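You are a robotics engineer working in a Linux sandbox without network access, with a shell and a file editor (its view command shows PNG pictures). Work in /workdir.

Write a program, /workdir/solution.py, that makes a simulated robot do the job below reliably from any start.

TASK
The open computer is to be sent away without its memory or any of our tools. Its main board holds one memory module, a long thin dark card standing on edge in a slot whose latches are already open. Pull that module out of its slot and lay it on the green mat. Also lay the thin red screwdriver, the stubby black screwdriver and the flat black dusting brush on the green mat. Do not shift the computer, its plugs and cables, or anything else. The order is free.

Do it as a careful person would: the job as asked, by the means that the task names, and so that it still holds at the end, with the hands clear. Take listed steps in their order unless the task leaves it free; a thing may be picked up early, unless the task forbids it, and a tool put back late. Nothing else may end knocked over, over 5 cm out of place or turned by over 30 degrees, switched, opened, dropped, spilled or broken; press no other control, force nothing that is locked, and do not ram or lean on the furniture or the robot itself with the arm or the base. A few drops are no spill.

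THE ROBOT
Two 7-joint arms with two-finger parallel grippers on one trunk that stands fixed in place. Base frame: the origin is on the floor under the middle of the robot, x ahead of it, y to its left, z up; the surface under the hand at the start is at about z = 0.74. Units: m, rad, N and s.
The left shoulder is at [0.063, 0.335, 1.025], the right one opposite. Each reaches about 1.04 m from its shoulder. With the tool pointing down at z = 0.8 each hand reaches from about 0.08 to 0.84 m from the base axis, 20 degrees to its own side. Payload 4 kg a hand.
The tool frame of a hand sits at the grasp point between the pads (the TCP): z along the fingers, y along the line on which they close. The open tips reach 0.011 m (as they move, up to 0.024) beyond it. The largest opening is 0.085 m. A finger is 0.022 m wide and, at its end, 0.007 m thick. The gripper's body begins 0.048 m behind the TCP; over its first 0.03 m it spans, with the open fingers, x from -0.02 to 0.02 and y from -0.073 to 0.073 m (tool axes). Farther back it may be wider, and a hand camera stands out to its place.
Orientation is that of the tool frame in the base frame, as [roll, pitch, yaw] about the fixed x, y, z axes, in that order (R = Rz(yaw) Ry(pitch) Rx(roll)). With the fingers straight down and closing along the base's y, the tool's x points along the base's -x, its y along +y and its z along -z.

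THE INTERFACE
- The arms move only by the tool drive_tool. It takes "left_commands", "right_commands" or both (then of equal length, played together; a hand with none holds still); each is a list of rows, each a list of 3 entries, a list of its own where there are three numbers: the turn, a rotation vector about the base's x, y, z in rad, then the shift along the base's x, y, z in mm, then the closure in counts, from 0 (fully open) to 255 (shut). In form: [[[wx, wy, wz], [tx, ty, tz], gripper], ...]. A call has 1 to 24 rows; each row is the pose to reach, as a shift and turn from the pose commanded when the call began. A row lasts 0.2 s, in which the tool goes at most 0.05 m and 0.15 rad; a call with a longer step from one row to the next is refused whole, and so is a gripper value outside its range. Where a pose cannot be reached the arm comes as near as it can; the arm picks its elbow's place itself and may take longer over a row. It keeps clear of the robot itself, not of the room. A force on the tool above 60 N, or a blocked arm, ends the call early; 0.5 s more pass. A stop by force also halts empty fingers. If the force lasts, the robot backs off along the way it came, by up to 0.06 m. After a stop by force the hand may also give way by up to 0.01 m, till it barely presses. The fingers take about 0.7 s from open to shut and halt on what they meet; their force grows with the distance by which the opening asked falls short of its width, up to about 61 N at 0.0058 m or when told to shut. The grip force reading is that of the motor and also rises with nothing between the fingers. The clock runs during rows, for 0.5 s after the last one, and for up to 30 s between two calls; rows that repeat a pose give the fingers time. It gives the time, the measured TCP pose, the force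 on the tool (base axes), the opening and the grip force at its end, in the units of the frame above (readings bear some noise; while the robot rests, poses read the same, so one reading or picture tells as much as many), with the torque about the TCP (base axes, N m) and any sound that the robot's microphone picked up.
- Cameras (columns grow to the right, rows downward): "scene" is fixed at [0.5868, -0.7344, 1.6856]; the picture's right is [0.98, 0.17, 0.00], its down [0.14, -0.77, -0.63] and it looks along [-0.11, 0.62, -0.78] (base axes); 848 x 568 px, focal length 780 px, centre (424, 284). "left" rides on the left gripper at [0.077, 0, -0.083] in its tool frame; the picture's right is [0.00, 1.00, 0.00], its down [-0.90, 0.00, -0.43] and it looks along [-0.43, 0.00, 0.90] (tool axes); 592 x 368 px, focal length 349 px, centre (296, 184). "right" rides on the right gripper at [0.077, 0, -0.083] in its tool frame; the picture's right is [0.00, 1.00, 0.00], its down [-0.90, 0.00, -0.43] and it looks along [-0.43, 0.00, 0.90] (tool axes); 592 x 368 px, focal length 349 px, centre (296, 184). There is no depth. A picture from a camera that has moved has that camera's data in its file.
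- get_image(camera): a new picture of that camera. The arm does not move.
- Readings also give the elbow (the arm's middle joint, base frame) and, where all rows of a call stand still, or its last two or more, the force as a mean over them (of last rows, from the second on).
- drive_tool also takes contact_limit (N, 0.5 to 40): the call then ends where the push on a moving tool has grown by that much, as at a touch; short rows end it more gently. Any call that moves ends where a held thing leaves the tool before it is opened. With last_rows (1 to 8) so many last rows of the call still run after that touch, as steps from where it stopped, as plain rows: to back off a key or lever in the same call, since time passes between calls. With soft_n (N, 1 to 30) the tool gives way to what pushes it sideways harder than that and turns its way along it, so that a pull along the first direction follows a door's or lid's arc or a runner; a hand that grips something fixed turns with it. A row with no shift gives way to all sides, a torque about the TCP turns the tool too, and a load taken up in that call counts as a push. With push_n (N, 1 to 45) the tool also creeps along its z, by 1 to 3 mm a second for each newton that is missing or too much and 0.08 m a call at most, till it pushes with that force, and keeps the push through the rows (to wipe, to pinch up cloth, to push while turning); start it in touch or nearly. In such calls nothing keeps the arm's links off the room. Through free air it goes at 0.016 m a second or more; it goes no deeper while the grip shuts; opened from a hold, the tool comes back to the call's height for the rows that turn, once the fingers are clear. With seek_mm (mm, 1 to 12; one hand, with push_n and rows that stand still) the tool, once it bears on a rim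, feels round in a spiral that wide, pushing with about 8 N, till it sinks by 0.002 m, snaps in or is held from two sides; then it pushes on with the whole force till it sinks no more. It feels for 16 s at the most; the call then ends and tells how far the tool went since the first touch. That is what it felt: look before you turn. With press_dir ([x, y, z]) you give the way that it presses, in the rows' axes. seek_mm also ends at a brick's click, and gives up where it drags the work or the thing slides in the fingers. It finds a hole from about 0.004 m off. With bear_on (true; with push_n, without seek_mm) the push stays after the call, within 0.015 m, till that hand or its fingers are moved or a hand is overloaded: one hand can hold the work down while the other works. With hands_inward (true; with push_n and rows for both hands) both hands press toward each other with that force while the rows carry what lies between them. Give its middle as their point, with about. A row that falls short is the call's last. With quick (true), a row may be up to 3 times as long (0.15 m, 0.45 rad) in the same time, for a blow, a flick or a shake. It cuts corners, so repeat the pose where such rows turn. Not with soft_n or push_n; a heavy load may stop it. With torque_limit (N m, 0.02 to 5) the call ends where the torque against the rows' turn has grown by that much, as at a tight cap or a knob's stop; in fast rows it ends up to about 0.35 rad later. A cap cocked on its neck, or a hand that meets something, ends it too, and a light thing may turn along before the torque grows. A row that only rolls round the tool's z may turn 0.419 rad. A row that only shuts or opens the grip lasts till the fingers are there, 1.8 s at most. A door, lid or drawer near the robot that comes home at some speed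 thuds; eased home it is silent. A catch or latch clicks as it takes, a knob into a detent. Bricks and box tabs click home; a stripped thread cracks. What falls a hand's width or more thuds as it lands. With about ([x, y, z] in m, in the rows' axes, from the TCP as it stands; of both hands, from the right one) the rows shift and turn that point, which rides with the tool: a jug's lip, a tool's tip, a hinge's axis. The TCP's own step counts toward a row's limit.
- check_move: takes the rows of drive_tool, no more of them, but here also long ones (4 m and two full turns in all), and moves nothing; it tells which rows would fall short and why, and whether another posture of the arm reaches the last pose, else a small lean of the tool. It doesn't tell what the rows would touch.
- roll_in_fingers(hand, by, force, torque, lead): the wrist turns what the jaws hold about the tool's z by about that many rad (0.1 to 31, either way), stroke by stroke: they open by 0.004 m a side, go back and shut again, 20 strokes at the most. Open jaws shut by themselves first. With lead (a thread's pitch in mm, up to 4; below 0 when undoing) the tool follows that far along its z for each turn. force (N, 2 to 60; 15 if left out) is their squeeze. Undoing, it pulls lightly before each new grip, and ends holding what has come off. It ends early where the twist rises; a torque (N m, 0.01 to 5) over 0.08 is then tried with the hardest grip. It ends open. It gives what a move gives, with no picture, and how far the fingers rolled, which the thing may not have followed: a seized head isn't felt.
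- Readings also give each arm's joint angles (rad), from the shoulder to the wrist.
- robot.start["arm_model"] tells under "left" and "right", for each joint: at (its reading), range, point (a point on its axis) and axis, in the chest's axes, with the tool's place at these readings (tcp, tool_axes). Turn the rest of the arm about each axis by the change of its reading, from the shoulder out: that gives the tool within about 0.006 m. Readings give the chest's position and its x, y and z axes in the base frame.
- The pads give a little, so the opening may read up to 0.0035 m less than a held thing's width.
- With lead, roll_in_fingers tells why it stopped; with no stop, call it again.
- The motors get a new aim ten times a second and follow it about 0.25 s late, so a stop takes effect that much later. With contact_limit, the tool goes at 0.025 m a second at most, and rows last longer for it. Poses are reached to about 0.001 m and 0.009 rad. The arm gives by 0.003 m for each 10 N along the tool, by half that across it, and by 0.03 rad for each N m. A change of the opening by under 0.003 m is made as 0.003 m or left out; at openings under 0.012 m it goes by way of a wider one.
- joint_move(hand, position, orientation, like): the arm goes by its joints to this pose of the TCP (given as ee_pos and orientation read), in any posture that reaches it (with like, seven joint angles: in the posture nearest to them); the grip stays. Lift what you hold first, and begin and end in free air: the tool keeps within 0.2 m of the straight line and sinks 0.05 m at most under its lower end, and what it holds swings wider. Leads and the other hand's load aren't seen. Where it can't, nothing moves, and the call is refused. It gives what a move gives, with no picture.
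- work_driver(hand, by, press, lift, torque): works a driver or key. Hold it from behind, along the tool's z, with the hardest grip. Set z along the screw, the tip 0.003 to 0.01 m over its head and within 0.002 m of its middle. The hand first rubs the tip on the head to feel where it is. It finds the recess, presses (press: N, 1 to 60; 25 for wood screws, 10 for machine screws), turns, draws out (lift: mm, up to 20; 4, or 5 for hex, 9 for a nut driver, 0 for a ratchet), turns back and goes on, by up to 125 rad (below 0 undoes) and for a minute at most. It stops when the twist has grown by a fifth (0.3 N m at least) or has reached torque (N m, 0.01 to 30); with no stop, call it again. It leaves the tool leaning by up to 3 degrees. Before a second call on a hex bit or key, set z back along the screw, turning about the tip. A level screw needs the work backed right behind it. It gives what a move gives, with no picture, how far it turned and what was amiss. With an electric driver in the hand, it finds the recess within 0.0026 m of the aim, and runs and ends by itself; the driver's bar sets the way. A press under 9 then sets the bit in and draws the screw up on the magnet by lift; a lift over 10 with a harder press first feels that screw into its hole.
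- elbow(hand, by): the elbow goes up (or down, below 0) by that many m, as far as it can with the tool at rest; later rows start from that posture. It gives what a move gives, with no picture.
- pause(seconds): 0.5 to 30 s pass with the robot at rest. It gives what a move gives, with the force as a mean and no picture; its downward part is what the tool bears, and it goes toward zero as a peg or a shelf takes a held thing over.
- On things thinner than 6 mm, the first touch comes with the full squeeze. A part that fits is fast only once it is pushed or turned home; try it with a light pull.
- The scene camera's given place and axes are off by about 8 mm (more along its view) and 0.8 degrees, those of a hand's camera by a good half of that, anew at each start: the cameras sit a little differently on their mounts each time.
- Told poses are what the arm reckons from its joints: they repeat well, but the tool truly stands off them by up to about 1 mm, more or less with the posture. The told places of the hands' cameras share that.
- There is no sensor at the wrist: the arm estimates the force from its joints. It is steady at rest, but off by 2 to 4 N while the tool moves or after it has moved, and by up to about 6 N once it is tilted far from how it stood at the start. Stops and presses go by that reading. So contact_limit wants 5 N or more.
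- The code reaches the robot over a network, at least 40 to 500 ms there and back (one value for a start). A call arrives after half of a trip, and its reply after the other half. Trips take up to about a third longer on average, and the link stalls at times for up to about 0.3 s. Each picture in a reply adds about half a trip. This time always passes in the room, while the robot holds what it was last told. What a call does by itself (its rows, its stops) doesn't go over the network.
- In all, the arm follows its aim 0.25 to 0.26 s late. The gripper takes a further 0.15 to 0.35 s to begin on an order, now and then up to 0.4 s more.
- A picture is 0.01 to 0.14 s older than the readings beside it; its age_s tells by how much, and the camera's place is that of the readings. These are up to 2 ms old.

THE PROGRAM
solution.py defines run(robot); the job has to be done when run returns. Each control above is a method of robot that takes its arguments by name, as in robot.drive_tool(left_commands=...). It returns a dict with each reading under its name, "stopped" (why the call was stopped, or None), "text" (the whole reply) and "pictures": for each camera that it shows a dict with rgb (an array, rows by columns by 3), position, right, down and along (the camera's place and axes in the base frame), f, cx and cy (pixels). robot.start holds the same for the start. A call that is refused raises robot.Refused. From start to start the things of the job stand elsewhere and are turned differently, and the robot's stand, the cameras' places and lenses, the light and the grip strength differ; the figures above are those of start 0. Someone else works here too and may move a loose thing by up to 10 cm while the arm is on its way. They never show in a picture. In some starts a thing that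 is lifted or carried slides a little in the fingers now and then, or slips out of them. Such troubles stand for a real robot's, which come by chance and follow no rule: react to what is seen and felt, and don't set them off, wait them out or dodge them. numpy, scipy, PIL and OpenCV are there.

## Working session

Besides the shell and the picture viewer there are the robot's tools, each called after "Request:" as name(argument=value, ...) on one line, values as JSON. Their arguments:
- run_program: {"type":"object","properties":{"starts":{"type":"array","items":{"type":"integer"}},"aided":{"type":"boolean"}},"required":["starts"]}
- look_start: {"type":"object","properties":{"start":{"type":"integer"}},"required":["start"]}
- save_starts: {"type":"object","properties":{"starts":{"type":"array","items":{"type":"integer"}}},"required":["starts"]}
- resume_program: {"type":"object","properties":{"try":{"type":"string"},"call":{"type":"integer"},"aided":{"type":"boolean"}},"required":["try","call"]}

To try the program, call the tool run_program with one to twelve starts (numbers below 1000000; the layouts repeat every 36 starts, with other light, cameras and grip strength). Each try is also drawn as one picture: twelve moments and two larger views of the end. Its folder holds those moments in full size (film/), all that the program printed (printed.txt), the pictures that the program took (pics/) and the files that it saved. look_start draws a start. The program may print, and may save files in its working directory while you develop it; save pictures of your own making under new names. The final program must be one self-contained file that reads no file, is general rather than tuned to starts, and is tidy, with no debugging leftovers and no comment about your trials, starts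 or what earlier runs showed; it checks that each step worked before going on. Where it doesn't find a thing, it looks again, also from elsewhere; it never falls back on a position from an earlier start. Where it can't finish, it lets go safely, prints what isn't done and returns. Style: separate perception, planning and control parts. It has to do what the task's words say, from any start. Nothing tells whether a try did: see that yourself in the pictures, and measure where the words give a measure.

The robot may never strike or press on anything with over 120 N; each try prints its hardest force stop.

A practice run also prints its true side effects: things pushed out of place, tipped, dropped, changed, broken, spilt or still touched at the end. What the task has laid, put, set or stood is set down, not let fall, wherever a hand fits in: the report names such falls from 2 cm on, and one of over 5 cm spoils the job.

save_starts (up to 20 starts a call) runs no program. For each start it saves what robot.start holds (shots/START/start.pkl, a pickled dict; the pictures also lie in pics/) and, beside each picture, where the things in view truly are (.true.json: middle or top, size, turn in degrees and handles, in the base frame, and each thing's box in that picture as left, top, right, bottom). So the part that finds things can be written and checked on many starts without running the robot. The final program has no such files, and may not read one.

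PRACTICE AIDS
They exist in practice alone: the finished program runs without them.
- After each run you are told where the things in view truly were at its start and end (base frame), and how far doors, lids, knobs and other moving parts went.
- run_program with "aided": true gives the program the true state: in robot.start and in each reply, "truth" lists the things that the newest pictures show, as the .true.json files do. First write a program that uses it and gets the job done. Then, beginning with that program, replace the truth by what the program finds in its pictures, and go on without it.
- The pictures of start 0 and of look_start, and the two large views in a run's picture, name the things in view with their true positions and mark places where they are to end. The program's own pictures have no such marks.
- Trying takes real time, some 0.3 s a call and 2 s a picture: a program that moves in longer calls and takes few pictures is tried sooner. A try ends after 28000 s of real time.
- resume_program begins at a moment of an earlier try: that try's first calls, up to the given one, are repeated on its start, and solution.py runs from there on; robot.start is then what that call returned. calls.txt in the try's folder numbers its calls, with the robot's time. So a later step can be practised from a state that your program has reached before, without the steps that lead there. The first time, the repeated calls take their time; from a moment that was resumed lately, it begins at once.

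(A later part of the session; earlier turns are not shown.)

```bash
cd /workdir && ls -la . src dev runs && wc -l src/* dev/* && cat src/00_head.py src/10_camera.py
```

```text
.:
total 72
drwxr-xr-x  8 agent agent  4096 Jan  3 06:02 .
drwxr-xr-x 22 root  root   4096 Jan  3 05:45 ..
drwxr-xr-x  2 agent agent  4096 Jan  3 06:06 dev
drwxr-xr-x  2 agent agent  4096 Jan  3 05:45 pics
drwxr-xr-x 18 agent agent  4096 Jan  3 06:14 runs
drwxr-xr-x 22 agent agent  4096 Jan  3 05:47 shots
-rw-r--r--  1 agent agent 39736 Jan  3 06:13 solution.py
drwxr-xr-x  2 agent agent  4096 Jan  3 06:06 src
drwxr-xr-x  3 agent agent  4096 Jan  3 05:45 start0

dev:
total 10624
drwxr-xr-x 2 agent agent    4096 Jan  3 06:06 .
drwxr-xr-x 8 agent agent    4096 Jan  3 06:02 ..
-rw-r--r-- 1 agent agent 1513348 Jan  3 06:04 a.png
-rw-r--r-- 1 agent agent    5234 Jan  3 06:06 aided.py
-rw-r--r-- 1 agent agent 5239988 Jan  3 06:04 b.png
-rw-r--r-- 1 agent agent    2030 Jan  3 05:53 ba.py
-rw-r--r-- 1 agent agent    2033 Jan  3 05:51 base.py
-rw-r--r-- 1 agent agent 4059203 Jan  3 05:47 c.png
-rw-r--r-- 1 agent agent    1051 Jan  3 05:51 hand.py
-rw-r--r-- 1 agent agent    1250 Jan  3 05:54 kin.py
-rw-r--r-- 1 agent agent     442 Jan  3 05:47 mont.py
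-rw-r--r-- 1 agent agent     567 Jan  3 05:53 show.py
-rw-r--r-- 1 agent agent    2183 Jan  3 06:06 spy.py
-rw-r--r-- 1 agent agent     908 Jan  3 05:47 summ.py
-rw-r--r-- 1 agent agent    1099 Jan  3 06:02 t1.py
-rw-r--r-- 1 agent agent     958 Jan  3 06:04 t2.py

runs:
total 72
drwxr-xr-x 18 agent agent 4096 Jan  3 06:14 .
drwxr-xr-x  8 agent agent 4096 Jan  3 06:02 ..
drwxr-xr-x  4 agent agent 4096 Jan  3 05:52 002_start0
drwxr-xr-x  4 agent agent 4096 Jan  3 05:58 003_start0
drwxr-xr-x  4 agent agent 4096 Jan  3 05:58 003_start1
drwxr-xr-x  4 agent agent 4096 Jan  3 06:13 004_start1
drwxr-xr-x  4 agent agent 4096 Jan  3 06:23 005_start0
drwxr-xr-x  4 agent agent 4096 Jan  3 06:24 005_start10
drwxr-xr-x  4 agent agent 4096 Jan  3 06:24 005_start11
drwxr-xr-x  4 agent agent 4096 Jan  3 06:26 005_start12
drwxr-xr-x  4 agent agent 4096 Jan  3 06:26 005_start2
drwxr-xr-x  4 agent agent 4096 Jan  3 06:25 005_start3
drwxr-xr-x  4 agent agent 4096 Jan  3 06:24 005_start4
drwxr-xr-x  4 agent agent 4096 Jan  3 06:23 005_start5
drwxr-xr-x  4 agent agent 4096 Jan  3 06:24 005_start6
drwxr-xr-x  4 agent agent 4096 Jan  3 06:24 005_start7
drwxr-xr-x  4 agent agent 4096 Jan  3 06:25 005_start8
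drwxr-xr-x  4 agent agent 4096 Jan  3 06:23 005_start9

src:
total 48
drwxr-xr-x 2 agent agent  4096 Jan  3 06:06 .
drwxr-xr-x 8 agent agent  4096 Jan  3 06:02 ..
-rw-r--r-- 1 agent agent  5673 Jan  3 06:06 00_head.py
-rw-r--r-- 1 agent agent  7867 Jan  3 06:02 10_camera.py
-rw-r--r-- 1 agent agent  4632 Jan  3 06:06 20_maps.py
-rw-r--r-- 1 agent agent 10449 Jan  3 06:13 40_plan.py
-rw-r--r-- 1 agent agent  3698 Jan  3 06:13 50_arm.py
     133 src/00_head.py
     156 src/10_camera.py
     103 src/20_maps.py
     189 src/40_plan.py
      82 src/50_arm.py
    7142 dev/a.png
      77 dev/aided.py
   19702 dev/b.png
      36 dev/ba.py
      37 dev/base.py
   14111 dev/c.png
      16 dev/hand.py
      21 dev/kin.py
       8 dev/mont.py
       8 dev/show.py
      34 dev/spy.py
      15 dev/summ.py
      15 dev/t1.py
      14 dev/t2.py
   41899 total
"""Take the memory module and three tools out of an open computer and lay them on the green mat.

Perception calibrates the hand cameras, maps the bench by stereo and fits the things' shapes to the
pictures.  Planning picks an arm, a grasp and a free place on the mat.  Control carries that out with
guarded moves and checks each step.  Units are m, rad and N, in the robot's base frame.
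"""
import itertools
from collections import namedtuple

import cv2
import numpy as np
from numpy.linalg import norm
from scipy import ndimage, optimize
from scipy.spatial.transform import Rotation

# ======================================================================
# Geometry of the robot and of the things
# ======================================================================

UP = np.array([0.0, 0.0, 1.0])
BENCH_Z = 0.74
BENCH_AREA = ((0.12, 1.05), (-0.66, 0.60))
UPPER_ARM, FOREARM, WRIST_TO_TCP = 0.421, 0.314, 0.3095
FULL_OPENING = 0.085
CAMERA_AT = np.array([0.077, 0.0, -0.083])
CAMERA_AXES = np.column_stack([(0, 1, 0), (-0.9028, 0, -0.43), (-0.43, 0, 0.9028)])
HAND_BOXES = [((-0.040, 0.040), (-0.045, 0.045), (-0.300, -0.078)),
              ((-0.066, -0.040), (-0.022, 0.022), (-0.125, -0.072)),
              ((0.040, 0.106), (-0.022, 0.022), (-0.120, -0.070)),
              ((0.040, 0.104), (-0.048, 0.048), (-0.170, -0.120))]


def unit(vectors):
    return vectors / np.maximum(norm(vectors, axis=-1, keepdims=True), 1e-12)


def turn(vector):
    return Rotation.from_rotvec(np.array(vector, float)).as_matrix()


def wrap(angle):
    return (angle + np.pi) % (2 * np.pi) - np.pi


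def bearing(vector):
    return np.arctan2(vector[..., 1], vector[..., 0])


def level(heading):
    return np.array([np.cos(heading), np.sin(heading), 0.0])


class Pose(namedtuple("Pose", "position axes")):
    """A frame.  A thing's axes run along it, across its width and through its thickness."""

    def out(self, points):
        return self.position + points @ self.axes.T

    def into(self, points):
        return (points - self.position) @ self.axes

    def shifted(self, by):
        return Pose(self.position + by, self.axes)

    def at_height(self, z):
        return self.shifted((z - self.position[2]) * UP)


def hand_axes(heading, pitch=0.0, roll=0.0):
    """Tool axes: fingers down and the camera towards the heading, then rolled about x and pitched about y."""
    return turn(heading * UP) @ np.diag([1.0, -1.0, -1.0]) @ turn((roll, 0, 0)) @ turn((0, pitch, 0))


def tip_reach(opening):
    """How far the fingertips stand out beyond the grasp point at this opening."""
    return np.sqrt(0.0572 ** 2 - (opening / 2 - 0.0055) ** 2) - 0.0328


def finger_boxes(opening):
    """Both fingers with their links, as (x, y, z) ranges in the tool frame."""
    half, tip = opening / 2, tip_reach(opening)
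    one = [((-0.011, 0.011), (half, half + 0.007), (tip - 0.038, tip)),
           ((-0.009, 0.009), (half, half + 0.013), (tip - 0.038, tip - 0.005)),
           ((-0.018, 0.018), (half, half + 0.024), (tip - 0.055, tip - 0.038)),
           ((-0.019, 0.019), (half, half + 0.036), (tip - 0.065, tip - 0.046)),
           ((-0.020, 0.020), (half, min(half + 0.052, 0.073)), (tip - 0.075, tip - 0.058)),
           ((-0.020, 0.020), (0.0, 0.073), (-0.080, -0.048))]
    return one + [(x, (-y[1], -y[0]), z) for x, y, z in one]


class Shape:
    """A long thing: its half width along its length, and where and how wide it is gripped (in mm)."""

    def __init__(self, name, profile, thickness, grips):
        self.name = name
        self.stations, self.half_widths = np.array(profile, float).T / 1000
        self.round = thickness is None
        self.thickness = 2 * self.half_widths.max() if self.round else thickness / 1000
        self.grips = np.array(grips, float) / 1000

    def half_width(self, station):
        return np.interp(station, self.stations, self.half_widths)

    def half_thickness(self, station):
        return self.half_width(station) if self.round else np.full_like(station, self.thickness / 2)

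    def holds(self, points, margin):
        """Which points, given in the thing's frame, lie in it."""
        along, across, through = np.abs(points[:, 0]), np.abs(points[:, 1]), np.abs(points[:, 2])
        return ((along < self.stations[-1] + margin) & (across < self.half_width(points[:, 0]) + margin)
                & (through < self.half_thickness(points[:, 0]) + margin))

    def body(self, spacing=0.005):
        """Points that fill the thing, in its own frame."""
        along = np.arange(self.stations[0], self.stations[-1] + spacing / 2, spacing)
        shares = np.linspace(-1, 1, 3 + int(2 * self.half_widths.max() / spacing))
        return np.concatenate([np.column_stack([along, a * self.half_width(along), b * self.half_thickness(along)])
                               for a in shares for b in (-1, 1)])


STUBBY = Shape("stubby black screwdriver",
               [(-47.5, 10), (-45, 14.5), (-40, 17), (-25, 17.3), (-15, 15.5), (-6, 12.5), (0, 13.3), (4, 11),
                (4.5, 3), (42, 3), (47.5, 1)], None, [(-26, 35), (-32, 35), (-20, 35)])
RED = Shape("thin red screwdriver",
            [(-47.5, 4), (-40, 5.5), (-22, 6), (-2, 5.2), (6, 3.2), (6.5, 1.5), (47.5, 1.3)], None,
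            [(-19, 12), (-13, 12), (-26, 12), (-34, 12), (-6, 12)])
BRUSH = Shape("dusting brush",
              [(-77.5, 4.7), (-12, 6.2), (18.5, 13.3), (19, 14.5), (77.5, 14.8)], 8,
              [(30, 30), (4, 22), (-26, 12), (-42, 12)])
MODULE = Shape("memory module", [(-66.5, 15), (66.5, 15)], 3.2,
               [(0, 30)] + [(sign * offset, 30) for offset in (6, 12, 18, 24, 30, 40) for sign in (1, -1)])


# ======================================================================
# Perception: cameras and stereo
# ======================================================================

class View:
    """One picture with its camera's pose, corrected for how the camera sits on its mount."""

    def __init__(self, picture, opening, mount=np.zeros(6)):
        self.rgb = np.ascontiguousarray(picture["rgb"], dtype=np.uint8)
        self.size = self.rgb.shape[1::-1]
        self.f = float(picture["f"])
        self.K = np.array([[self.f, 0, picture["cx"] - 0.5], [0, self.f, picture["cy"] - 0.5], [0, 0, 1]])
        self.told_position = np.array(picture["position"], float)
        told = np.column_stack([picture["right"], picture["down"], picture["along"]])
        self.told_axes = Rotation.from_matrix(told).as_matrix()
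        self.opening = opening
        self.tone = cv2.GaussianBlur((self.rgb.astype(np.float32) / 255) ** 0.6, (0, 0), 0.7)
        self.grey = self.tone.mean(axis=2)
        self.set_mount(mount)

    def set_mount(self, mount):
        self.position = self.told_position + self.told_axes @ mount[:3]
        self.axes = self.told_axes @ turn(mount[3:])
        self.clear = self._clear_of_fingers(mount)

    def _clear_of_fingers(self, mount):
        """Mask of the pixels that the hand's own fingers leave free."""
        mask = np.ones(self.grey.shape, np.uint8)
        origin, axes = CAMERA_AT + CAMERA_AXES @ mount[:3], CAMERA_AXES @ turn(mount[3:])
        margin = 0.002 if mount.any() else 0.008
        for box in finger_boxes(self.opening):
            corners = np.array(list(itertools.product(*[(lo - margin, hi + margin) for lo, hi in box])))
            pixels = (corners - origin) @ axes @ self.K.T
            pixels = pixels[:, :2] / np.maximum(pixels[:, 2:], 0.01)
            cv2.fillConvexPoly(mask, cv2.convexHull(pixels.astype(np.int32)), 0)
        return mask

    def project(self, points):
        pixels = (points - self.position) @ (self.axes @ self.K.T)
        return pixels[..., :2] / np.maximum(pixels[..., 2:], 1e-3)

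    def rays(self, pixels):
        pixels = np.asarray(pixels, float)
        ones = np.ones(pixels.shape[:-1] + (1,))
        return unit(np.concatenate([pixels, ones], axis=-1) @ (self.axes @ np.linalg.inv(self.K)).T)

    def at_height(self, pixels, z):
        """Where the rays through these pixels meet the height z."""
        rays = self.rays(pixels)
        return self.position + rays * ((z - self.position[2]) / np.minimum(rays[..., 2], -0.05))[..., None]

    def from_level(self, z):
        """Homography from (x, y) on the level z to pixels."""
        plane = np.column_stack([(1, 0, 0), (0, 1, 0), np.array([0, 0, z]) - self.position])
        return self.K @ self.axes.T @ plane

    def sees(self, points):
        return sample(self.clear, self.project(points), cv2.INTER_NEAREST) > 0


def sample(image, pixels, mode=cv2.INTER_LINEAR):
    """The image's values at an array of pixel positions; zero outside it."""
    flat = np.clip(pixels, -9, 9000).astype(np.float32).reshape(-1, 2)
    padded = np.concatenate([flat, np.zeros((256 - len(flat) % 256, 2), np.float32)])
    values = cv2.remap(image, padded.reshape(-1, 256, 2), None, mode)
    return values.reshape((-1,) + image.shape[2:])[:len(flat)].reshape(pixels.shape[:-1] + image.shape[2:])


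def match_features(views):
    """Feature matches between all pairs of views, as view numbers and rays in the cameras' own axes."""
    sift = cv2.SIFT_create(1500, contrastThreshold=0.015, enable_precise_upscale=True)
    found = []
    for view in views:
        keys, codes = sift.detectAndCompute((255 * view.grey).astype(np.uint8), view.clear)
        pixels = np.array([key.pt + (1,) for key in keys]).reshape(-1, 3)
        found.append((unit(pixels @ np.linalg.inv(view.K).T), codes))
    pairs, rays = [], []
    for i, j in itertools.combinations(range(len(views)), 2):
        if min(len(found[i][0]), len(found[j][0])) < 2:
            continue
        for best, second in cv2.BFMatcher().knnMatch(found[i][1], found[j][1], k=2):
            if best.distance < 0.72 * second.distance:
                pairs.append((i, j))
                rays.append((found[i][0][best.queryIdx], found[j][0][best.trainIdx]))
    return np.array(pairs, int).reshape(-1, 2), np.array(rays).reshape(-1, 2, 3)


def calibrate_mount(views):
    """Shift and turn of a hand camera on its mount that make matched rays meet; None if unsure."""
    pairs, own_rays = match_features(views)
    positions = np.array([view.told_position for view in views])[pairs]
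    axes = np.array([view.told_axes for view in views])[pairs]

    def misses(mount):
        origins = positions + axes @ mount[:3]
        rays = np.einsum("nkij,nkj->nki", axes, own_rays @ turn(mount[3:]).T)
        base = origins[:, 1] - origins[:, 0]
        spread = np.sqrt((np.cross(base[:, None], rays) ** 2).sum(axis=(1, 2))) + 1e-9
        return views[0].f * (base * np.cross(rays[:, 0], rays[:, 1])).sum(axis=1) / spread

    mount = np.zeros(6)
    for tolerance in (6.0, 2.0, 0.8, 0.4):
        good = np.abs(misses(mount)) < 4 * tolerance
        if good.sum() < 80:
            return None
        mount = optimize.least_squares(lambda m: np.concatenate([misses(m)[good], 30 * m]), mount,
                                       loss="cauchy", f_scale=tolerance, x_scale=0.01).x
    return mount


def sweep_heights(view, others, levels):
    """For each pixel of a view, the height at which the other views look most like it (NaN if none)."""
    def mean(image):
        return cv2.blur(image, (7, 7))

    own_mean = mean(view.grey)
    own_spread = np.maximum(mean(view.grey ** 2) - own_mean ** 2, 0)
    likeness = np.zeros((len(levels),) + view.grey.shape, np.float32)
    for k, z in enumerate(levels):
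        to_level = np.linalg.inv(view.from_level(z))
        count = np.zeros_like(view.grey)
        for other in others:
            warp = other.from_level(z) @ to_level
            grey = cv2.warpPerspective(other.grey, warp, view.size, flags=cv2.INTER_LINEAR | cv2.WARP_INVERSE_MAP)
            seen = cv2.warpPerspective(other.clear, warp, view.size, flags=cv2.INTER_NEAREST | cv2.WARP_INVERSE_MAP)
            seen = cv2.erode(seen, np.ones((7, 7), np.uint8))
            grey_mean = mean(grey)
            spread = np.maximum(mean(grey * grey) - grey_mean ** 2, 0)
            shared = mean(grey * view.grey) - grey_mean * own_mean
            likeness[k] += seen * np.maximum(2 * shared / (spread + own_spread + 4e-5), 0)
            count += seen
        likeness[k] /= np.maximum(count, 2)
    best = np.clip(likeness.argmax(axis=0), 1, len(levels) - 2)
    below, peak, above = (np.take_along_axis(likeness, best[None] + k, 0)[0] for k in (-1, 0, 1))
    between = 0.5 * (above - below) / np.maximum(2 * peak - above - below, 1e-6)
    sure = (peak > 0.55) & (peak >= np.maximum(above, below)) & (view.clear > 0)
    return np.where(sure, levels[best] + between * (levels[1] - levels[0]), np.nan).astype(np.float32)


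def stereo_cloud(views, low, high, step):
    """Points between two heights on which several views agree."""
    levels = np.arange(low, high, step)
    heights = []
    for view in views:
        others = sorted((v for v in views if v is not view), key=lambda v: norm(v.position - view.position))
        heights.append(sweep_heights(view, others[:3], levels))
    cloud = []
    for view, height in zip(views, heights):
        rows, columns = np.nonzero(np.isfinite(height))
        points = view.at_height(np.column_stack([columns, rows]), height[rows, columns])
        votes = sum(np.abs(sample(h, v.project(points), cv2.INTER_NEAREST) - points[:, 2]) < step
                    for v, h in zip(views, heights) if v is not view)
        cloud.append(points[votes >= 2])
    return np.concatenate(cloud)
```

```bash
cd /workdir && cat src/20_maps.py src/40_plan.py
```

```text
# ======================================================================
# Perception: the bench and the mat
# ======================================================================

class Grid:
    """Square cells over a piece of the bench; rows run along y and columns along x."""

    def __init__(self, area, cell):
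        self.origin, self.cell = np.array([area[0][0], area[1][0]]), cell
        self.size = tuple(int((high - low) / cell) + 1 for low, high in area)
        self.shape = self.size[::-1]

    def cells(self, points):
        columns, rows = np.moveaxis(np.rint((points[..., :2] - self.origin) / self.cell).astype(int), -1, 0)
        return np.clip(rows, 0, self.shape[0] - 1), np.clip(columns, 0, self.shape[1] - 1)

    def points(self, rows, columns, z):
        x, y = self.origin[0] + self.cell * columns, self.origin[1] + self.cell * rows
        return np.stack([x, y, z + np.zeros_like(x)], axis=-1)

    def rectify(self, view, image, z):
        """One of a view's images as it would look from straight above if all lay at the height z."""
        to_level = np.array([[self.cell, 0, self.origin[0]], [0, self.cell, self.origin[1]], [0, 0, 1]])
        return cv2.warpPerspective(image, view.from_level(z) @ to_level, self.size,
                                   flags=cv2.INTER_LINEAR | cv2.WARP_INVERSE_MAP)


class Relief:
    """The surfaces that stereo has found on the bench, as a point cloud."""
    GRID = Grid(BENCH_AREA, 0.002)

    def __init__(self):
        self.cloud = np.zeros((0, 3))

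    def update(self, views, low, high, step):
        """Replace what these views look at by what they show now, and return that."""
        fresh = without_strays(stereo_cloud(views, low, high, step))
        covered = sum(view.sees(self.cloud).astype(int) for view in views) >= 3
        covered &= self.cloud[:, 2] < high - 2 * step
        self.cloud = np.concatenate([self.cloud[~covered], fresh])
        return fresh

    def remove(self, shape, pose):
        self.cloud = self.cloud[~shape.holds(pose.into(self.cloud), 0.005)]

    def add(self, shape, pose):
        self.cloud = np.concatenate([self.cloud, pose.out(shape.body(0.002))])

    def heights(self):
        tops = np.full(self.GRID.shape, BENCH_Z, np.float32)
        np.maximum.at(tops, self.GRID.cells(self.cloud), self.cloud[:, 2].astype(np.float32))
        return ndimage.grey_closing(tops, size=3)


def without_strays(cloud, cell=0.003, least=60):
    """The cloud within the bench's area, without small detached clumps."""
    (x_low, x_high), (y_low, y_high) = BENCH_AREA
    cloud = cloud[((cloud[:, :2] > (x_low, y_low)) & (cloud[:, :2] < (x_high, y_high))).all(axis=1)]
    if not len(cloud):
        return cloud
    index = ((cloud - cloud.min(axis=0)) / cell).astype(int)
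    filled = np.zeros(index.max(axis=0) + 1, bool)
    filled[tuple(index.T)] = True
    clump = ndimage.label(filled, np.ones((3, 3, 3)))[0][tuple(index.T)]
    return cloud[np.bincount(clump)[clump] >= least]


def greenness(view):
    red, green, blue = np.moveaxis(view.tone, 2, 0)
    return (((green - red) > 0.13 * green + 0.01) & (green > blue)).astype(np.float32)


class Mat:
    """The green mat: its extent, and how far each spot of it is from its edge and from what lies on it."""
    GRID = Grid(BENCH_AREA, 0.002)
    TOP = BENCH_Z + 0.002

    def __init__(self):
        self.bare = np.zeros(self.GRID.shape, bool)
        self.extent = np.zeros(self.GRID.shape, np.uint8)

    def update(self, views):
        seen = sum(self.GRID.rectify(v, v.clear.astype(np.float32), self.TOP) for v in views)
        green = sum(self.GRID.rectify(v, greenness(v) * v.clear, self.TOP) for v in views)
        self.bare = np.where(seen > 1.5, green > 0.6 * seen, self.bare)
        patches, count = ndimage.label(ndimage.binary_opening(self.bare, iterations=2))
        if count:
            rows, columns = np.nonzero(patches == 1 + np.bincount(patches.ravel())[1:].argmax())
            cv2.fillConvexPoly(self.extent, cv2.convexHull(np.column_stack([columns, rows]).astype(np.int32)), 1)

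    def cover(self, shape, pose):
        self.bare[self.GRID.cells(pose.out(shape.body(0.002)))] = False

    def room(self):
        return ndimage.distance_transform_edt(self.bare & (self.extent > 0)) * self.GRID.cell

    def bears(self, shape, pose):
        """Whether the thing lies flat and wholly on the mat."""
        body = pose.out(shape.body())
        low = (pose.position[2] if shape.round else body[:, 2].max()) < self.TOP + shape.thickness / 2 + 0.012
        return bool(low and self.extent[self.GRID.cells(body)].all())


# ======================================================================
# Planning
# ======================================================================

Grasp = namedtuple("Grasp", "cost pose pitch width opening by_faces")
Plan = namedtuple("Plan", "cost side grasp release laid")
LAY_OVER = np.radians(45)


def heading_and_lean(axes):
    """Tool axes split into the heading of an upright hand and the rotation vector that leans it."""
    lean = unit(np.cross(-UP, axes[:, 2])) * np.arccos(np.clip(-axes[2, 2], -1, 1))
    return bearing(turn(-lean) @ axes[:, 0]), lean


class Reach:
    """What an arm can do with its elbow up."""
    LONGEST, SHORTEST, WRIST_BEND, WRIST_TWIST = 0.718, 0.29, 1.95, np.radians(145)

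    def __init__(self, shoulder):
        self.shoulder = shoulder

    def joints(self, positions, axes):
        """The places of the elbow and the wrist."""
        wrist = positions - WRIST_TO_TCP * axes[:, 2]
        span = norm(wrist - self.shoulder, axis=-1, keepdims=True)
        out = (wrist - self.shoulder) / span
        along = np.minimum((span ** 2 + UPPER_ARM ** 2 - FOREARM ** 2) / (2 * span), UPPER_ARM)
        rise = unit(UP - out * out[..., 2:]) * np.sqrt(UPPER_ARM ** 2 - along ** 2)
        return self.shoulder + out * along + rise, wrist

    def twist(self, positions, axes):
        """The hand's heading against the arm's: it cannot pass half a turn."""
        return wrap(heading_and_lean(axes)[0] - bearing(self.joints(positions, axes)[1] - self.shoulder))

    def allows(self, positions, axes):
        elbow, wrist = self.joints(positions, axes)
        span = norm(wrist - self.shoulder, axis=-1)
        return ((span < self.LONGEST) & (span > self.SHORTEST) & (wrist[..., 0] > self.shoulder[0] + 0.12)
                & (unit(wrist - elbow) @ axes[:, 2] > np.cos(self.WRIST_BEND))
                & (np.abs(self.twist(positions, axes)) < self.WRIST_TWIST))

    def within(self, pose):
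        """The pose, drawn in level towards the shoulder if it lies beyond the arm's length."""
        out = self.joints(*pose)[1] - self.shoulder
        excess = norm(out[:2]) - np.sqrt(max((self.LONGEST + 0.006) ** 2 - out[2] ** 2, 0))
        return pose.shifted(-max(excess, 0) * level(bearing(out)))

    def between(self, start, goal, step):
        """Poses along a straight line, turning the way that the wrist allows."""
        (heading, lean), (goal_heading, goal_lean) = heading_and_lean(start.axes), heading_and_lean(goal.axes)
        twist = self.twist(*goal) - self.twist(*start)
        swing = twist + wrap(goal_heading - heading - twist)
        count = max(norm(goal.position - start.position) / step, (abs(swing) + norm(goal_lean - lean)) / 0.13)
        return [Pose(start.position + t * (goal.position - start.position),
                     turn(lean + t * (goal_lean - lean)) @ hand_axes(heading + t * swing))
                for t in np.linspace(0, 1, int(count) + 2)[1:]]


def viewpoint(camera_position, heading, pitch):
    axes = hand_axes(heading, pitch)
    return Pose(camera_position - axes @ CAMERA_AT, axes)


def hand_points(opening):
    """Points on the hand's surface in the tool frame, close together on the fingertips."""
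    points = []
    for box in finger_boxes(opening) + HAND_BOXES:
        spacing = 0.003 if box[2][1] > 0 else 0.007 if box[2][0] > -0.1 else 0.012
        ticks = [np.linspace(low, high, int((high - low) / spacing) + 2) for low, high in box]
        block = np.stack(np.meshgrid(*ticks, indexing="ij"), axis=-1)
        skin = np.zeros(block.shape[:3], bool)
        skin[:, :, -1] = skin[[0, -1], ::2, ::2] = skin[::2, [0, -1], ::2] = True
        points.append(block[skin])
    return np.concatenate(points)


class Planner:
    """Chooses grasps, places and ways from the relief and the mat as they are known now."""

    def __init__(self, relief, mat, reaches):
        self.reaches = reaches
        self.grid = relief.GRID
        self.heights = relief.heights()
        self.near = [ndimage.maximum_filter(self.heights, size) for size in (1, 3, 7)]
        self.under_arm = ndimage.maximum_filter(self.heights, 45)
        self.room = mat.room()

    def crowding(self, points):
        """How much of these points lies in, or close beside, what stands on the bench."""
        cells = self.grid.cells(points)
        depths = [np.clip((heights[cells] - points[..., 2] - 0.003) / 0.005, 0, 1) for heights in self.near]
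        return (0.2 * depths[0] + 0.05 * depths[1] + 0.01 * depths[2]).sum(axis=-1)

    def arm_fits(self, side, positions, axes):
        reach = self.reaches[side]
        elbow, wrist = reach.joints(positions, axes)
        links = np.stack([elbow + t * (wrist - elbow) for t in np.linspace(0, 1, 5)])
        clear = (links[..., 2] - self.under_arm[self.grid.cells(links)] > 0.075).all(axis=0)
        return reach.allows(positions, axes) & clear

    def top_near(self, start, goal, radius):
        """The height of the highest thing within a radius of a straight way."""
        rows, columns = self.grid.cells(np.array([start, goal]))
        way = np.zeros(self.grid.shape, np.uint8)
        cv2.line(way, (columns[0], rows[0]), (columns[1], rows[1]), 1, int(2 * radius / self.grid.cell))
        return float(self.heights[way > 0].max())

    def grasps(self, shape, thing):
        """Ways to take the thing, the best first."""
        along, across, through = thing.axes.T
        by_faces = not shape.round and abs(through[2]) < abs(across[2])
        closing = unit(np.cross(UP, along)) if shape.round else through if by_faces else across
        rolls = np.radians((0, -15, 15, -30, 30) if shape.round else (0,))
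        options = []
        for station, width in shape.grips:
            height = 2 * shape.half_width(station) if by_faces else shape.thickness
            width = shape.thickness if by_faces else width
            sink = height / 2 - min(height, 0.015 if by_faces else 0.028)
            for slack, slack_cost in ((0.007, 0.0),) if by_faces else ((0.018, 0.0), (0.009, 0.6)):
                points = hand_points(width + slack)
                for x, roll, pitch in itertools.product((along, -along), rolls, np.radians(np.arange(-45, 46, 5))):
                    y = closing if np.cross(x, closing)[2] < 0 else -closing
                    square = np.column_stack([x, y, np.cross(x, y)]) @ turn((roll, 0, 0))
                    axes = square @ turn((0, pitch, 0))
                    lean = norm(heading_and_lean(axes)[1])
                    if lean > np.radians(52):
                        continue
                    tips = thing.position + station * along - square[:, 2] * (sink + 0.011 * abs(np.sin(pitch)))
                    pose = Pose(tips - axes[:, 2] * tip_reach(width), axes)
                    cost = (self.crowding(pose.out(points)) + slack_cost + 40 * abs(station - shape.grips[0, 0])
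                            + 3 * abs(pitch) + 2 * lean)
                    options.append(Grasp(cost, pose, pitch, width, width + slack, by_faces))
        return sorted(options, key=lambda grasp: grasp.cost)

    def release(self, side, shape, thing, grasp, travel_z):
        """The best place on the mat for a thing held so: cost, the hand's pose and the thing's; or None."""
        rows, columns = np.nonzero(self.room[::4, ::4] > 0.012)
        spots = self.grid.points(4 * rows, 4 * columns, Mat.TOP)
        held = grasp.pose.into(thing.out(shape.body(0.008)))
        middle = grasp.pose.into(thing.position)
        hand = hand_points(grasp.opening)[::5]
        others = [reach.shoulder for name, reach in self.reaches.items() if name != side]
        best = None
        for heading, roll in itertools.product(np.radians(np.arange(-180, 180, 15)),
                                               (LAY_OVER, -LAY_OVER) if grasp.by_faces else (0.0,)):
            axes = hand_axes(heading, grasp.pitch, roll)
            offset = -(axes @ middle) * (1, 1, 0) - (held @ axes[2]).min() * UP
            positions = spots + offset
            above = positions * (1, 1, 0) + travel_z * UP
            fits = self.arm_fits(side, positions, axes) & self.reaches[side].allows(above, axes)
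            if not fits.any():
                continue
            flat = turn(bearing(axes @ grasp.pose.axes.T @ thing.axes[:, 0]) * UP)
            around = offset + hand @ axes.T
            footprint = np.concatenate([shape.body(0.008) @ flat.T, around[around[:, 2] < 0.02]])
            room = self.room[self.grid.cells(spots[fits, None] + footprint[:len(held)])].min(axis=1)
            finger_room = self.room[self.grid.cells(spots[fits, None] + footprint)].min(axis=1)
            cost = (60 * np.maximum(0.025 - room, 0) + 60 * np.maximum(0.012 - finger_room, 0) + 1e3 * (room < 0.007)
                    + 5 * self.crowding(spots[fits, None] + around)
                    + 0.15 * np.abs(self.reaches[side].twist(positions[fits], axes) - self.reaches[side].twist(*grasp.pose))
                    + 2 * norm(spots[fits] - self.reaches[side].shoulder, axis=1)
                    - 2 * norm(spots[fits] - others[0], axis=1))
            k = cost.argmin()
            if cost[k] < 20 and (best is None or cost[k] < best[0]):
                best = (cost[k], Pose(positions[fits][k], axes), Pose(spots[fits][k] + shape.thickness / 2 * UP, flat))
        return best

    def plan(self, shape, thing, sides):
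        """The best way for one of these arms to bring the thing to the mat, or None."""
        grasps = self.grasps(shape, thing)
        travel_z = self.top_near(thing.position, thing.position, 0.2) + 0.07
        best = None
        for side in sides:
            tried = set()
            for grasp in grasps:
                if grasp.cost > 25 or len(tried) > 11 or (best and grasp.cost > best.cost + 0.6):
                    break
                kind = (round(grasp.pitch, 2), grasp.pose.axes[:, 0] @ thing.axes[:, 0] > 0)
                ends = np.array([grasp.pose.position, grasp.pose.at_height(travel_z).position])
                if kind in tried or not self.arm_fits(side, ends, grasp.pose.axes).all():
                    continue
                tried.add(kind)
                release = self.release(side, shape, thing, grasp, Mat.TOP + 0.1)
                if release and (best is None or grasp.cost + release[0] < best.cost):
                    best = Plan(grasp.cost + release[0], side, grasp, *release[1:])
        return best
```

```bash
cd /workdir && cat src/50_arm.py dev/aided.py dev/spy.py
```

```text
# ======================================================================
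# Control: one arm
# ======================================================================

class Arm:
    """Moves one arm, works its gripper and takes its camera's pictures."""

    def __init__(self, robot, side):
        self.robot, self.side = robot, side
        self.reading = robot.start
        self.aim = self.pose
        self.closure = self.counts(self.opening)
        self.mount = np.zeros(6)
        shoulder = np.array(robot.start["arm_model"][side]["point"][1]) + robot.start["chest position"]
        self.reach = Reach(shoulder)
        self.outward = np.sign(shoulder[1])

    def read(self, name):
        return np.array(self.reading[f"{self.side}_{name}"], float)

    @property
    def pose(self):
        return Pose(self.read("ee_pos"), Rotation.from_euler("xyz", self.read("orientation")).as_matrix())

    @property
    def opening(self):
        return float(self.read("opening"))

    @staticmethod
    def counts(opening):
        return int(np.clip(round(255 * (1 - opening / FULL_OPENING)), 0, 255))

    def drive(self, poses, **options):
        """Play poses as rows; returns why the robot stopped short, or None."""
        for first in range(0, len(poses), 24):
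            part = poses[first:first + 24]
            rows = [[Rotation.from_matrix(pose.axes @ self.aim.axes.T).as_rotvec().tolist(),
                     (1000 * (pose.position - self.aim.position)).tolist(), self.closure] for pose in part]
            self.reading = self.robot.drive_tool(**{f"{self.side}_commands": rows}, **options)
            self.aim = part[-1]
            loaded = norm(self.read("ft_force")) > 7
            if self.reading["stopped"] or (norm(self.pose.position - self.aim.position) > 0.003 and not loaded):
                self.aim = self.pose
                return self.reading["stopped"] or "fell short"
            if not loaded:
                drift = Rotation.from_matrix(self.pose.axes @ self.aim.axes.T).as_rotvec()
                self.aim = Pose(0.6 * self.aim.position + 0.4 * self.pose.position, turn(0.4 * drift) @ self.aim.axes)
        return None

    def move(self, *goals, step=0.04, **options):
        goals = [self.reach.within(goal) for goal in goals]
        poses = []
        for start, goal in zip([self.aim] + goals, goals):
            poses += self.reach.between(start, goal, step)
        return self.drive(poses, **options)

    def touch(self, goal, force=6):
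        """Go slowly towards a pose; True if something was met on the way."""
        return self.move(goal, step=0.004, contact_limit=force) is not None

    def set_opening(self, opening):
        if self.counts(opening) != self.closure:
            self.closure = self.counts(opening)
            self.drive([self.aim] * 2)

    def raise_elbow(self):
        sag = self.reach.joints(*self.pose)[0][2] - self.read("elbow")[2]
        if sag > 0.02:
            self.reading = self.robot.elbow(hand=self.side, by=float(sag))

    def unfold(self, pose):
        """Go to a pose by the joints, into the plain posture with the elbow up."""
        swing = -self.outward * bearing(pose.position - self.reach.shoulder)
        like = [float(swing), 0.1, 0.0, 1.5, 0.0, 1.5, float(-self.outward * self.reach.twist(*pose))]
        self.reading = self.robot.joint_move(hand=self.side, position=pose.position.tolist(), like=like,
                                             orientation=Rotation.from_matrix(pose.axes).as_euler("xyz").tolist())
        self.aim = self.pose

    def look(self):
        return View(self.robot.get_image(camera=self.side)["pictures"][self.side], self.opening, self.mount)


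KEY={STUBBY:'stubby screwdriver',RED:'small red screwdriver',BRUSH:'dusting brush',MODULE:'four gigabyte memory module'}
def true_pose(robot,shape):
    t=robot.truth[KEY[shape]]; y=np.radians(t['yaw']+(90 if shape in(RED,MODULE) else 0))
    R=turn(y*UP)
    if shape is MODULE and t['tilt']<45: R=R@turn((np.pi/2,0,0))
    return Pose(np.array(t['centre']),R)
SURVEY=[(0.36,0.30,1.27,-80,15),(0.46,0.34,1.26,-40,25),(0.58,0.30,1.24,0,20),(0.62,0.18,1.22,0,30),(0.50,0.20,1.15,40,10),(0.47,0.10,1.26,-40,25),(0.36,0.16,1.22,70,25)]
def park_pose(a): return Pose(np.array([0.33,a.outward*0.55,1.12]),hand_axes(a.outward*0.6))
def survey(a):
    V=[]
    for x,y,z,h,p in SURVEY:
        q=viewpoint(np.array([x,y*a.outward,z]),np.radians(h)*a.outward,np.radians(p))
        if not a.reach.allows(*q): print('survey pose not allowed',x,y)
        a.move(q); V.append(a.look())
    return V
def close(a,c,z):
    V=[]
    h=bearing(c-a.reach.shoulder)
    for d in [(-1,-1),(1,-1),(1,1),(-1,1)]:
        for p in (20,30,40,50):
            q=viewpoint(np.array([c[0]+0.025*d[0],c[1]+0.025*d[1],z]),h,np.radians(p))
            if a.reach.allows(*q): break
        a.move(q); V.append(a.look())
    return V
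def run(robot):
    arms={s:Arm(robot,s) for s in('left','right')}
    relief=Relief(); mat=Mat()
    for a in arms.values(): a.unfold(park_pose(a))
    for a in arms.values():
        robot.tag='survey'; V=survey(a); a.mount=calibrate_mount(V); print(a.side,(a.mount*1000).round(1))
        for v in V: v.set_mount(a.mount)
        relief.update(V,0.725,0.96,0.004); mat.update(V); a.move(park_pose(a))
    active=None
    def use(a):
        nonlocal active
        if active is not None and active is not a: active.move(active.aim.at_height(max(1.03,active.aim.position[2])),park_pose(active))
        active=a
    for shape in (BRUSH,STUBBY,RED,MODULE):
      for attempt in range(4):
        robot.say('=====',shape.name)
        robot.tag='scene'; robot.get_image(camera='scene')
        th=true_pose(robot,shape); a=arms['right' if th.position[1]<0 else 'left']; use(a)
        a.move(a.aim.at_height(max(1.0,a.aim.position[2]))); a.set_opening(0.085)
        robot.tag='close '+shape.name; V=close(a,th.position,max(1.08,th.position[2]+0.21)); relief.update(V,0.73,0.945,0.0025)
        th=true_pose(robot,shape); relief.remove(shape,th)
        t=robot.truth[KEY[shape]]
        if attempt and (th.position[2]<0.7 or t['foot_top_z'][1]-t['foot_top_z'][0]>(0.032 if shape is MODULE else shape.thickness*1.5+0.002) or shape is MODULE and 10<t['tilt']<80): print(shape.name,'lies awkwardly',t); break
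        pl=Planner(relief,mat,{s:x.reach for s,x in arms.items()}); plan=pl.plan(shape,th,list(arms))
        if plan is None: print('no plan',shape.name,[round(g.cost,1) for g in pl.grasps(shape,th)[:5]]); break
        g=plan.grasp; a=arms[plan.side]; use(a)
        robot.say('plan',plan.side,round(plan.cost,2),round(g.cost,2),'pitch',np.degrees(g.pitch).round(),th.into(g.pose.position).round(3),g.opening,plan.laid.position.round(3),np.degrees(bearing(plan.laid.axes[:,0])).round())
        robot.tag='pick '+shape.name
        a.closure=a.counts(g.opening); a.move(g.pose.at_height(0.99)); a.raise_elbow(); a.move(g.pose.shifted(0.04*UP)); a.look()
        if norm(true_pose(robot,shape).position-th.position)>0.003: print(shape.name,'MOVED',th.position,true_pose(robot,shape).position); continue
        if a.touch(g.pose.shifted(-0.002*UP*(shape.thickness<0.02 and not g.by_faces))): a.move(a.aim.shifted((0.0005+tip_reach(g.width)-tip_reach(g.opening))*UP))
        robot.say('depth short',(a.pose.position-g.pose.position).round(4))
        a.set_opening(0); a.look()
        top=pl.top_near(g.pose.position,plan.release.position,0.1)+0.075
        def lost(why,stage):
            if a.opening<0.0015:
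                p=a.pose.position; robot.pause(seconds=1.5); a.look(); robot.get_image(camera='scene'); t=robot.truth[KEY[shape]]
                print('LOST',shape.name,stage,'hand moved',(p-g.pose.position).round(3),'now',t['centre'],t['yaw'],t['tilt'],t['foot_top_z'],'by',(t['centre']-th.position).round(3)); return True
            if why: print('stop',stage,why)
        if lost(a.move(a.aim.shifted(0.03*UP),step=0.003),'pull'): continue
        a.look()
        if lost(a.move(a.aim.at_height(top),step=0.02),'lift'): continue
        a.look()
        if lost(a.move(plan.release.at_height(top),step=0.025),'carry'): continue
        a.raise_elbow(); a.look()
        if lost(a.move(plan.release.shifted(0.025*UP),step=0.025),'lower'): continue
        a.look(); a.touch(plan.release.shifted(-0.008*UP)); robot.say('touch at',(a.pose.position-plan.release.position).round(4)); a.look()
        a.set_opening(a.opening+0.009 if g.by_faces else g.opening)
        if g.by_faces: a.look(); a.move(a.aim.shifted(-0.025*unit(a.aim.axes[:,1]*(1,1,0))*np.sign(a.aim.axes[2,1])+0.002*UP),step=0.003)
        a.move(a.aim.shifted(0.08*UP)); robot.tag='laid '+shape.name; a.look()
        th=true_pose(robot,shape); mat.cover(shape,plan.laid); relief.add(shape,plan.laid); print('laid',shape.name,plan.side,(th.position-plan.laid.position).round(3),robot.truth[KEY[shape]]['tilt'])
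        break
    use(None)


# ---- development wrapper: logs calls and saves pictures
import pickle, time, traceback
class Spy:
    def __init__(s,r): s.r=r; s.start=r.start; s.Refused=r.Refused; s.pics=[]; s.last=r.start; s.truth={t['name']:t for t in r.start.get('truth',[])}; s.log=open('log.txt','w'); s.tag=''
    def say(s,*a): print(*a,file=s.log); s.log.flush()
    def __getattr__(s,n):
        def f(**k):
            try: r=getattr(s.r,n)(**k)
            except s.Refused as e: s.say('REFUSED',n,e); raise
            if n=='get_image':
                c=k['camera']; p=dict(r['pictures'][c]); p['cam']=c; p['opening']=s.last.get(c+'_opening'); p['truth']=r.get('truth'); p['tag']=s.tag
                p['rgb']=cv2.imencode('.png',p['rgb'])[1]; s.pics.append(p); s.say('  pic',len(s.pics)-1,c)
                for t in r.get('truth') or []:
                    o=s.truth.get(t['name'])
                    if any(w in t['name'] for w in('four giga','screwdriver','brush')) and (o is None or norm(np.array(o['centre'])-t['centre'])>0.0015 or abs(o['tilt']-t['tilt'])>1): s.say('    TRUTH',t['name'],t['centre'],t['yaw'],t['tilt'],t['foot_top_z'])
                    s.truth[t['name']]=t
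            elif n!='check_move':
                s.last=r; h=k.get('hand') or ('left' if 'left_commands' in k else 'right')
                ex={a:b for a,b in r.items() if not a.startswith(('left_','right_','chest','stopped')) and 'joints allow' not in a and a not in('text','time','truth','pictures')}
                s.say(' ',r['time'],n[:5],h[0],r[h+'_ee_pos'],'F',r[h+'_ft_force'],'op',r[h+'_opening'],r[h+'_gripper_force'],'q',np.round(r[h+'_joint angles'],1).tolist(),{a:b for a,b in k.items() if a in('contact_limit','by','push_n','soft_n')} or '',(r['stopped'] or '')[:70],ex or '')
            return r
        return f
_run=run
def run(robot):
    global print, SPY
    SPY=s=Spy(robot); _p=__builtins__['print'] if isinstance(__builtins__,dict) else __builtins__.print
    def print(*a,**k):
        _p(*a,**k)
        if 'file' not in k: _p('>>',*a,file=s.log)
    t=time.process_time()
    try: _run(s)
    finally: pickle.dump(s.pics,open('pics.pkl','wb')); s.say('cpu',time.process_time()-t)
```

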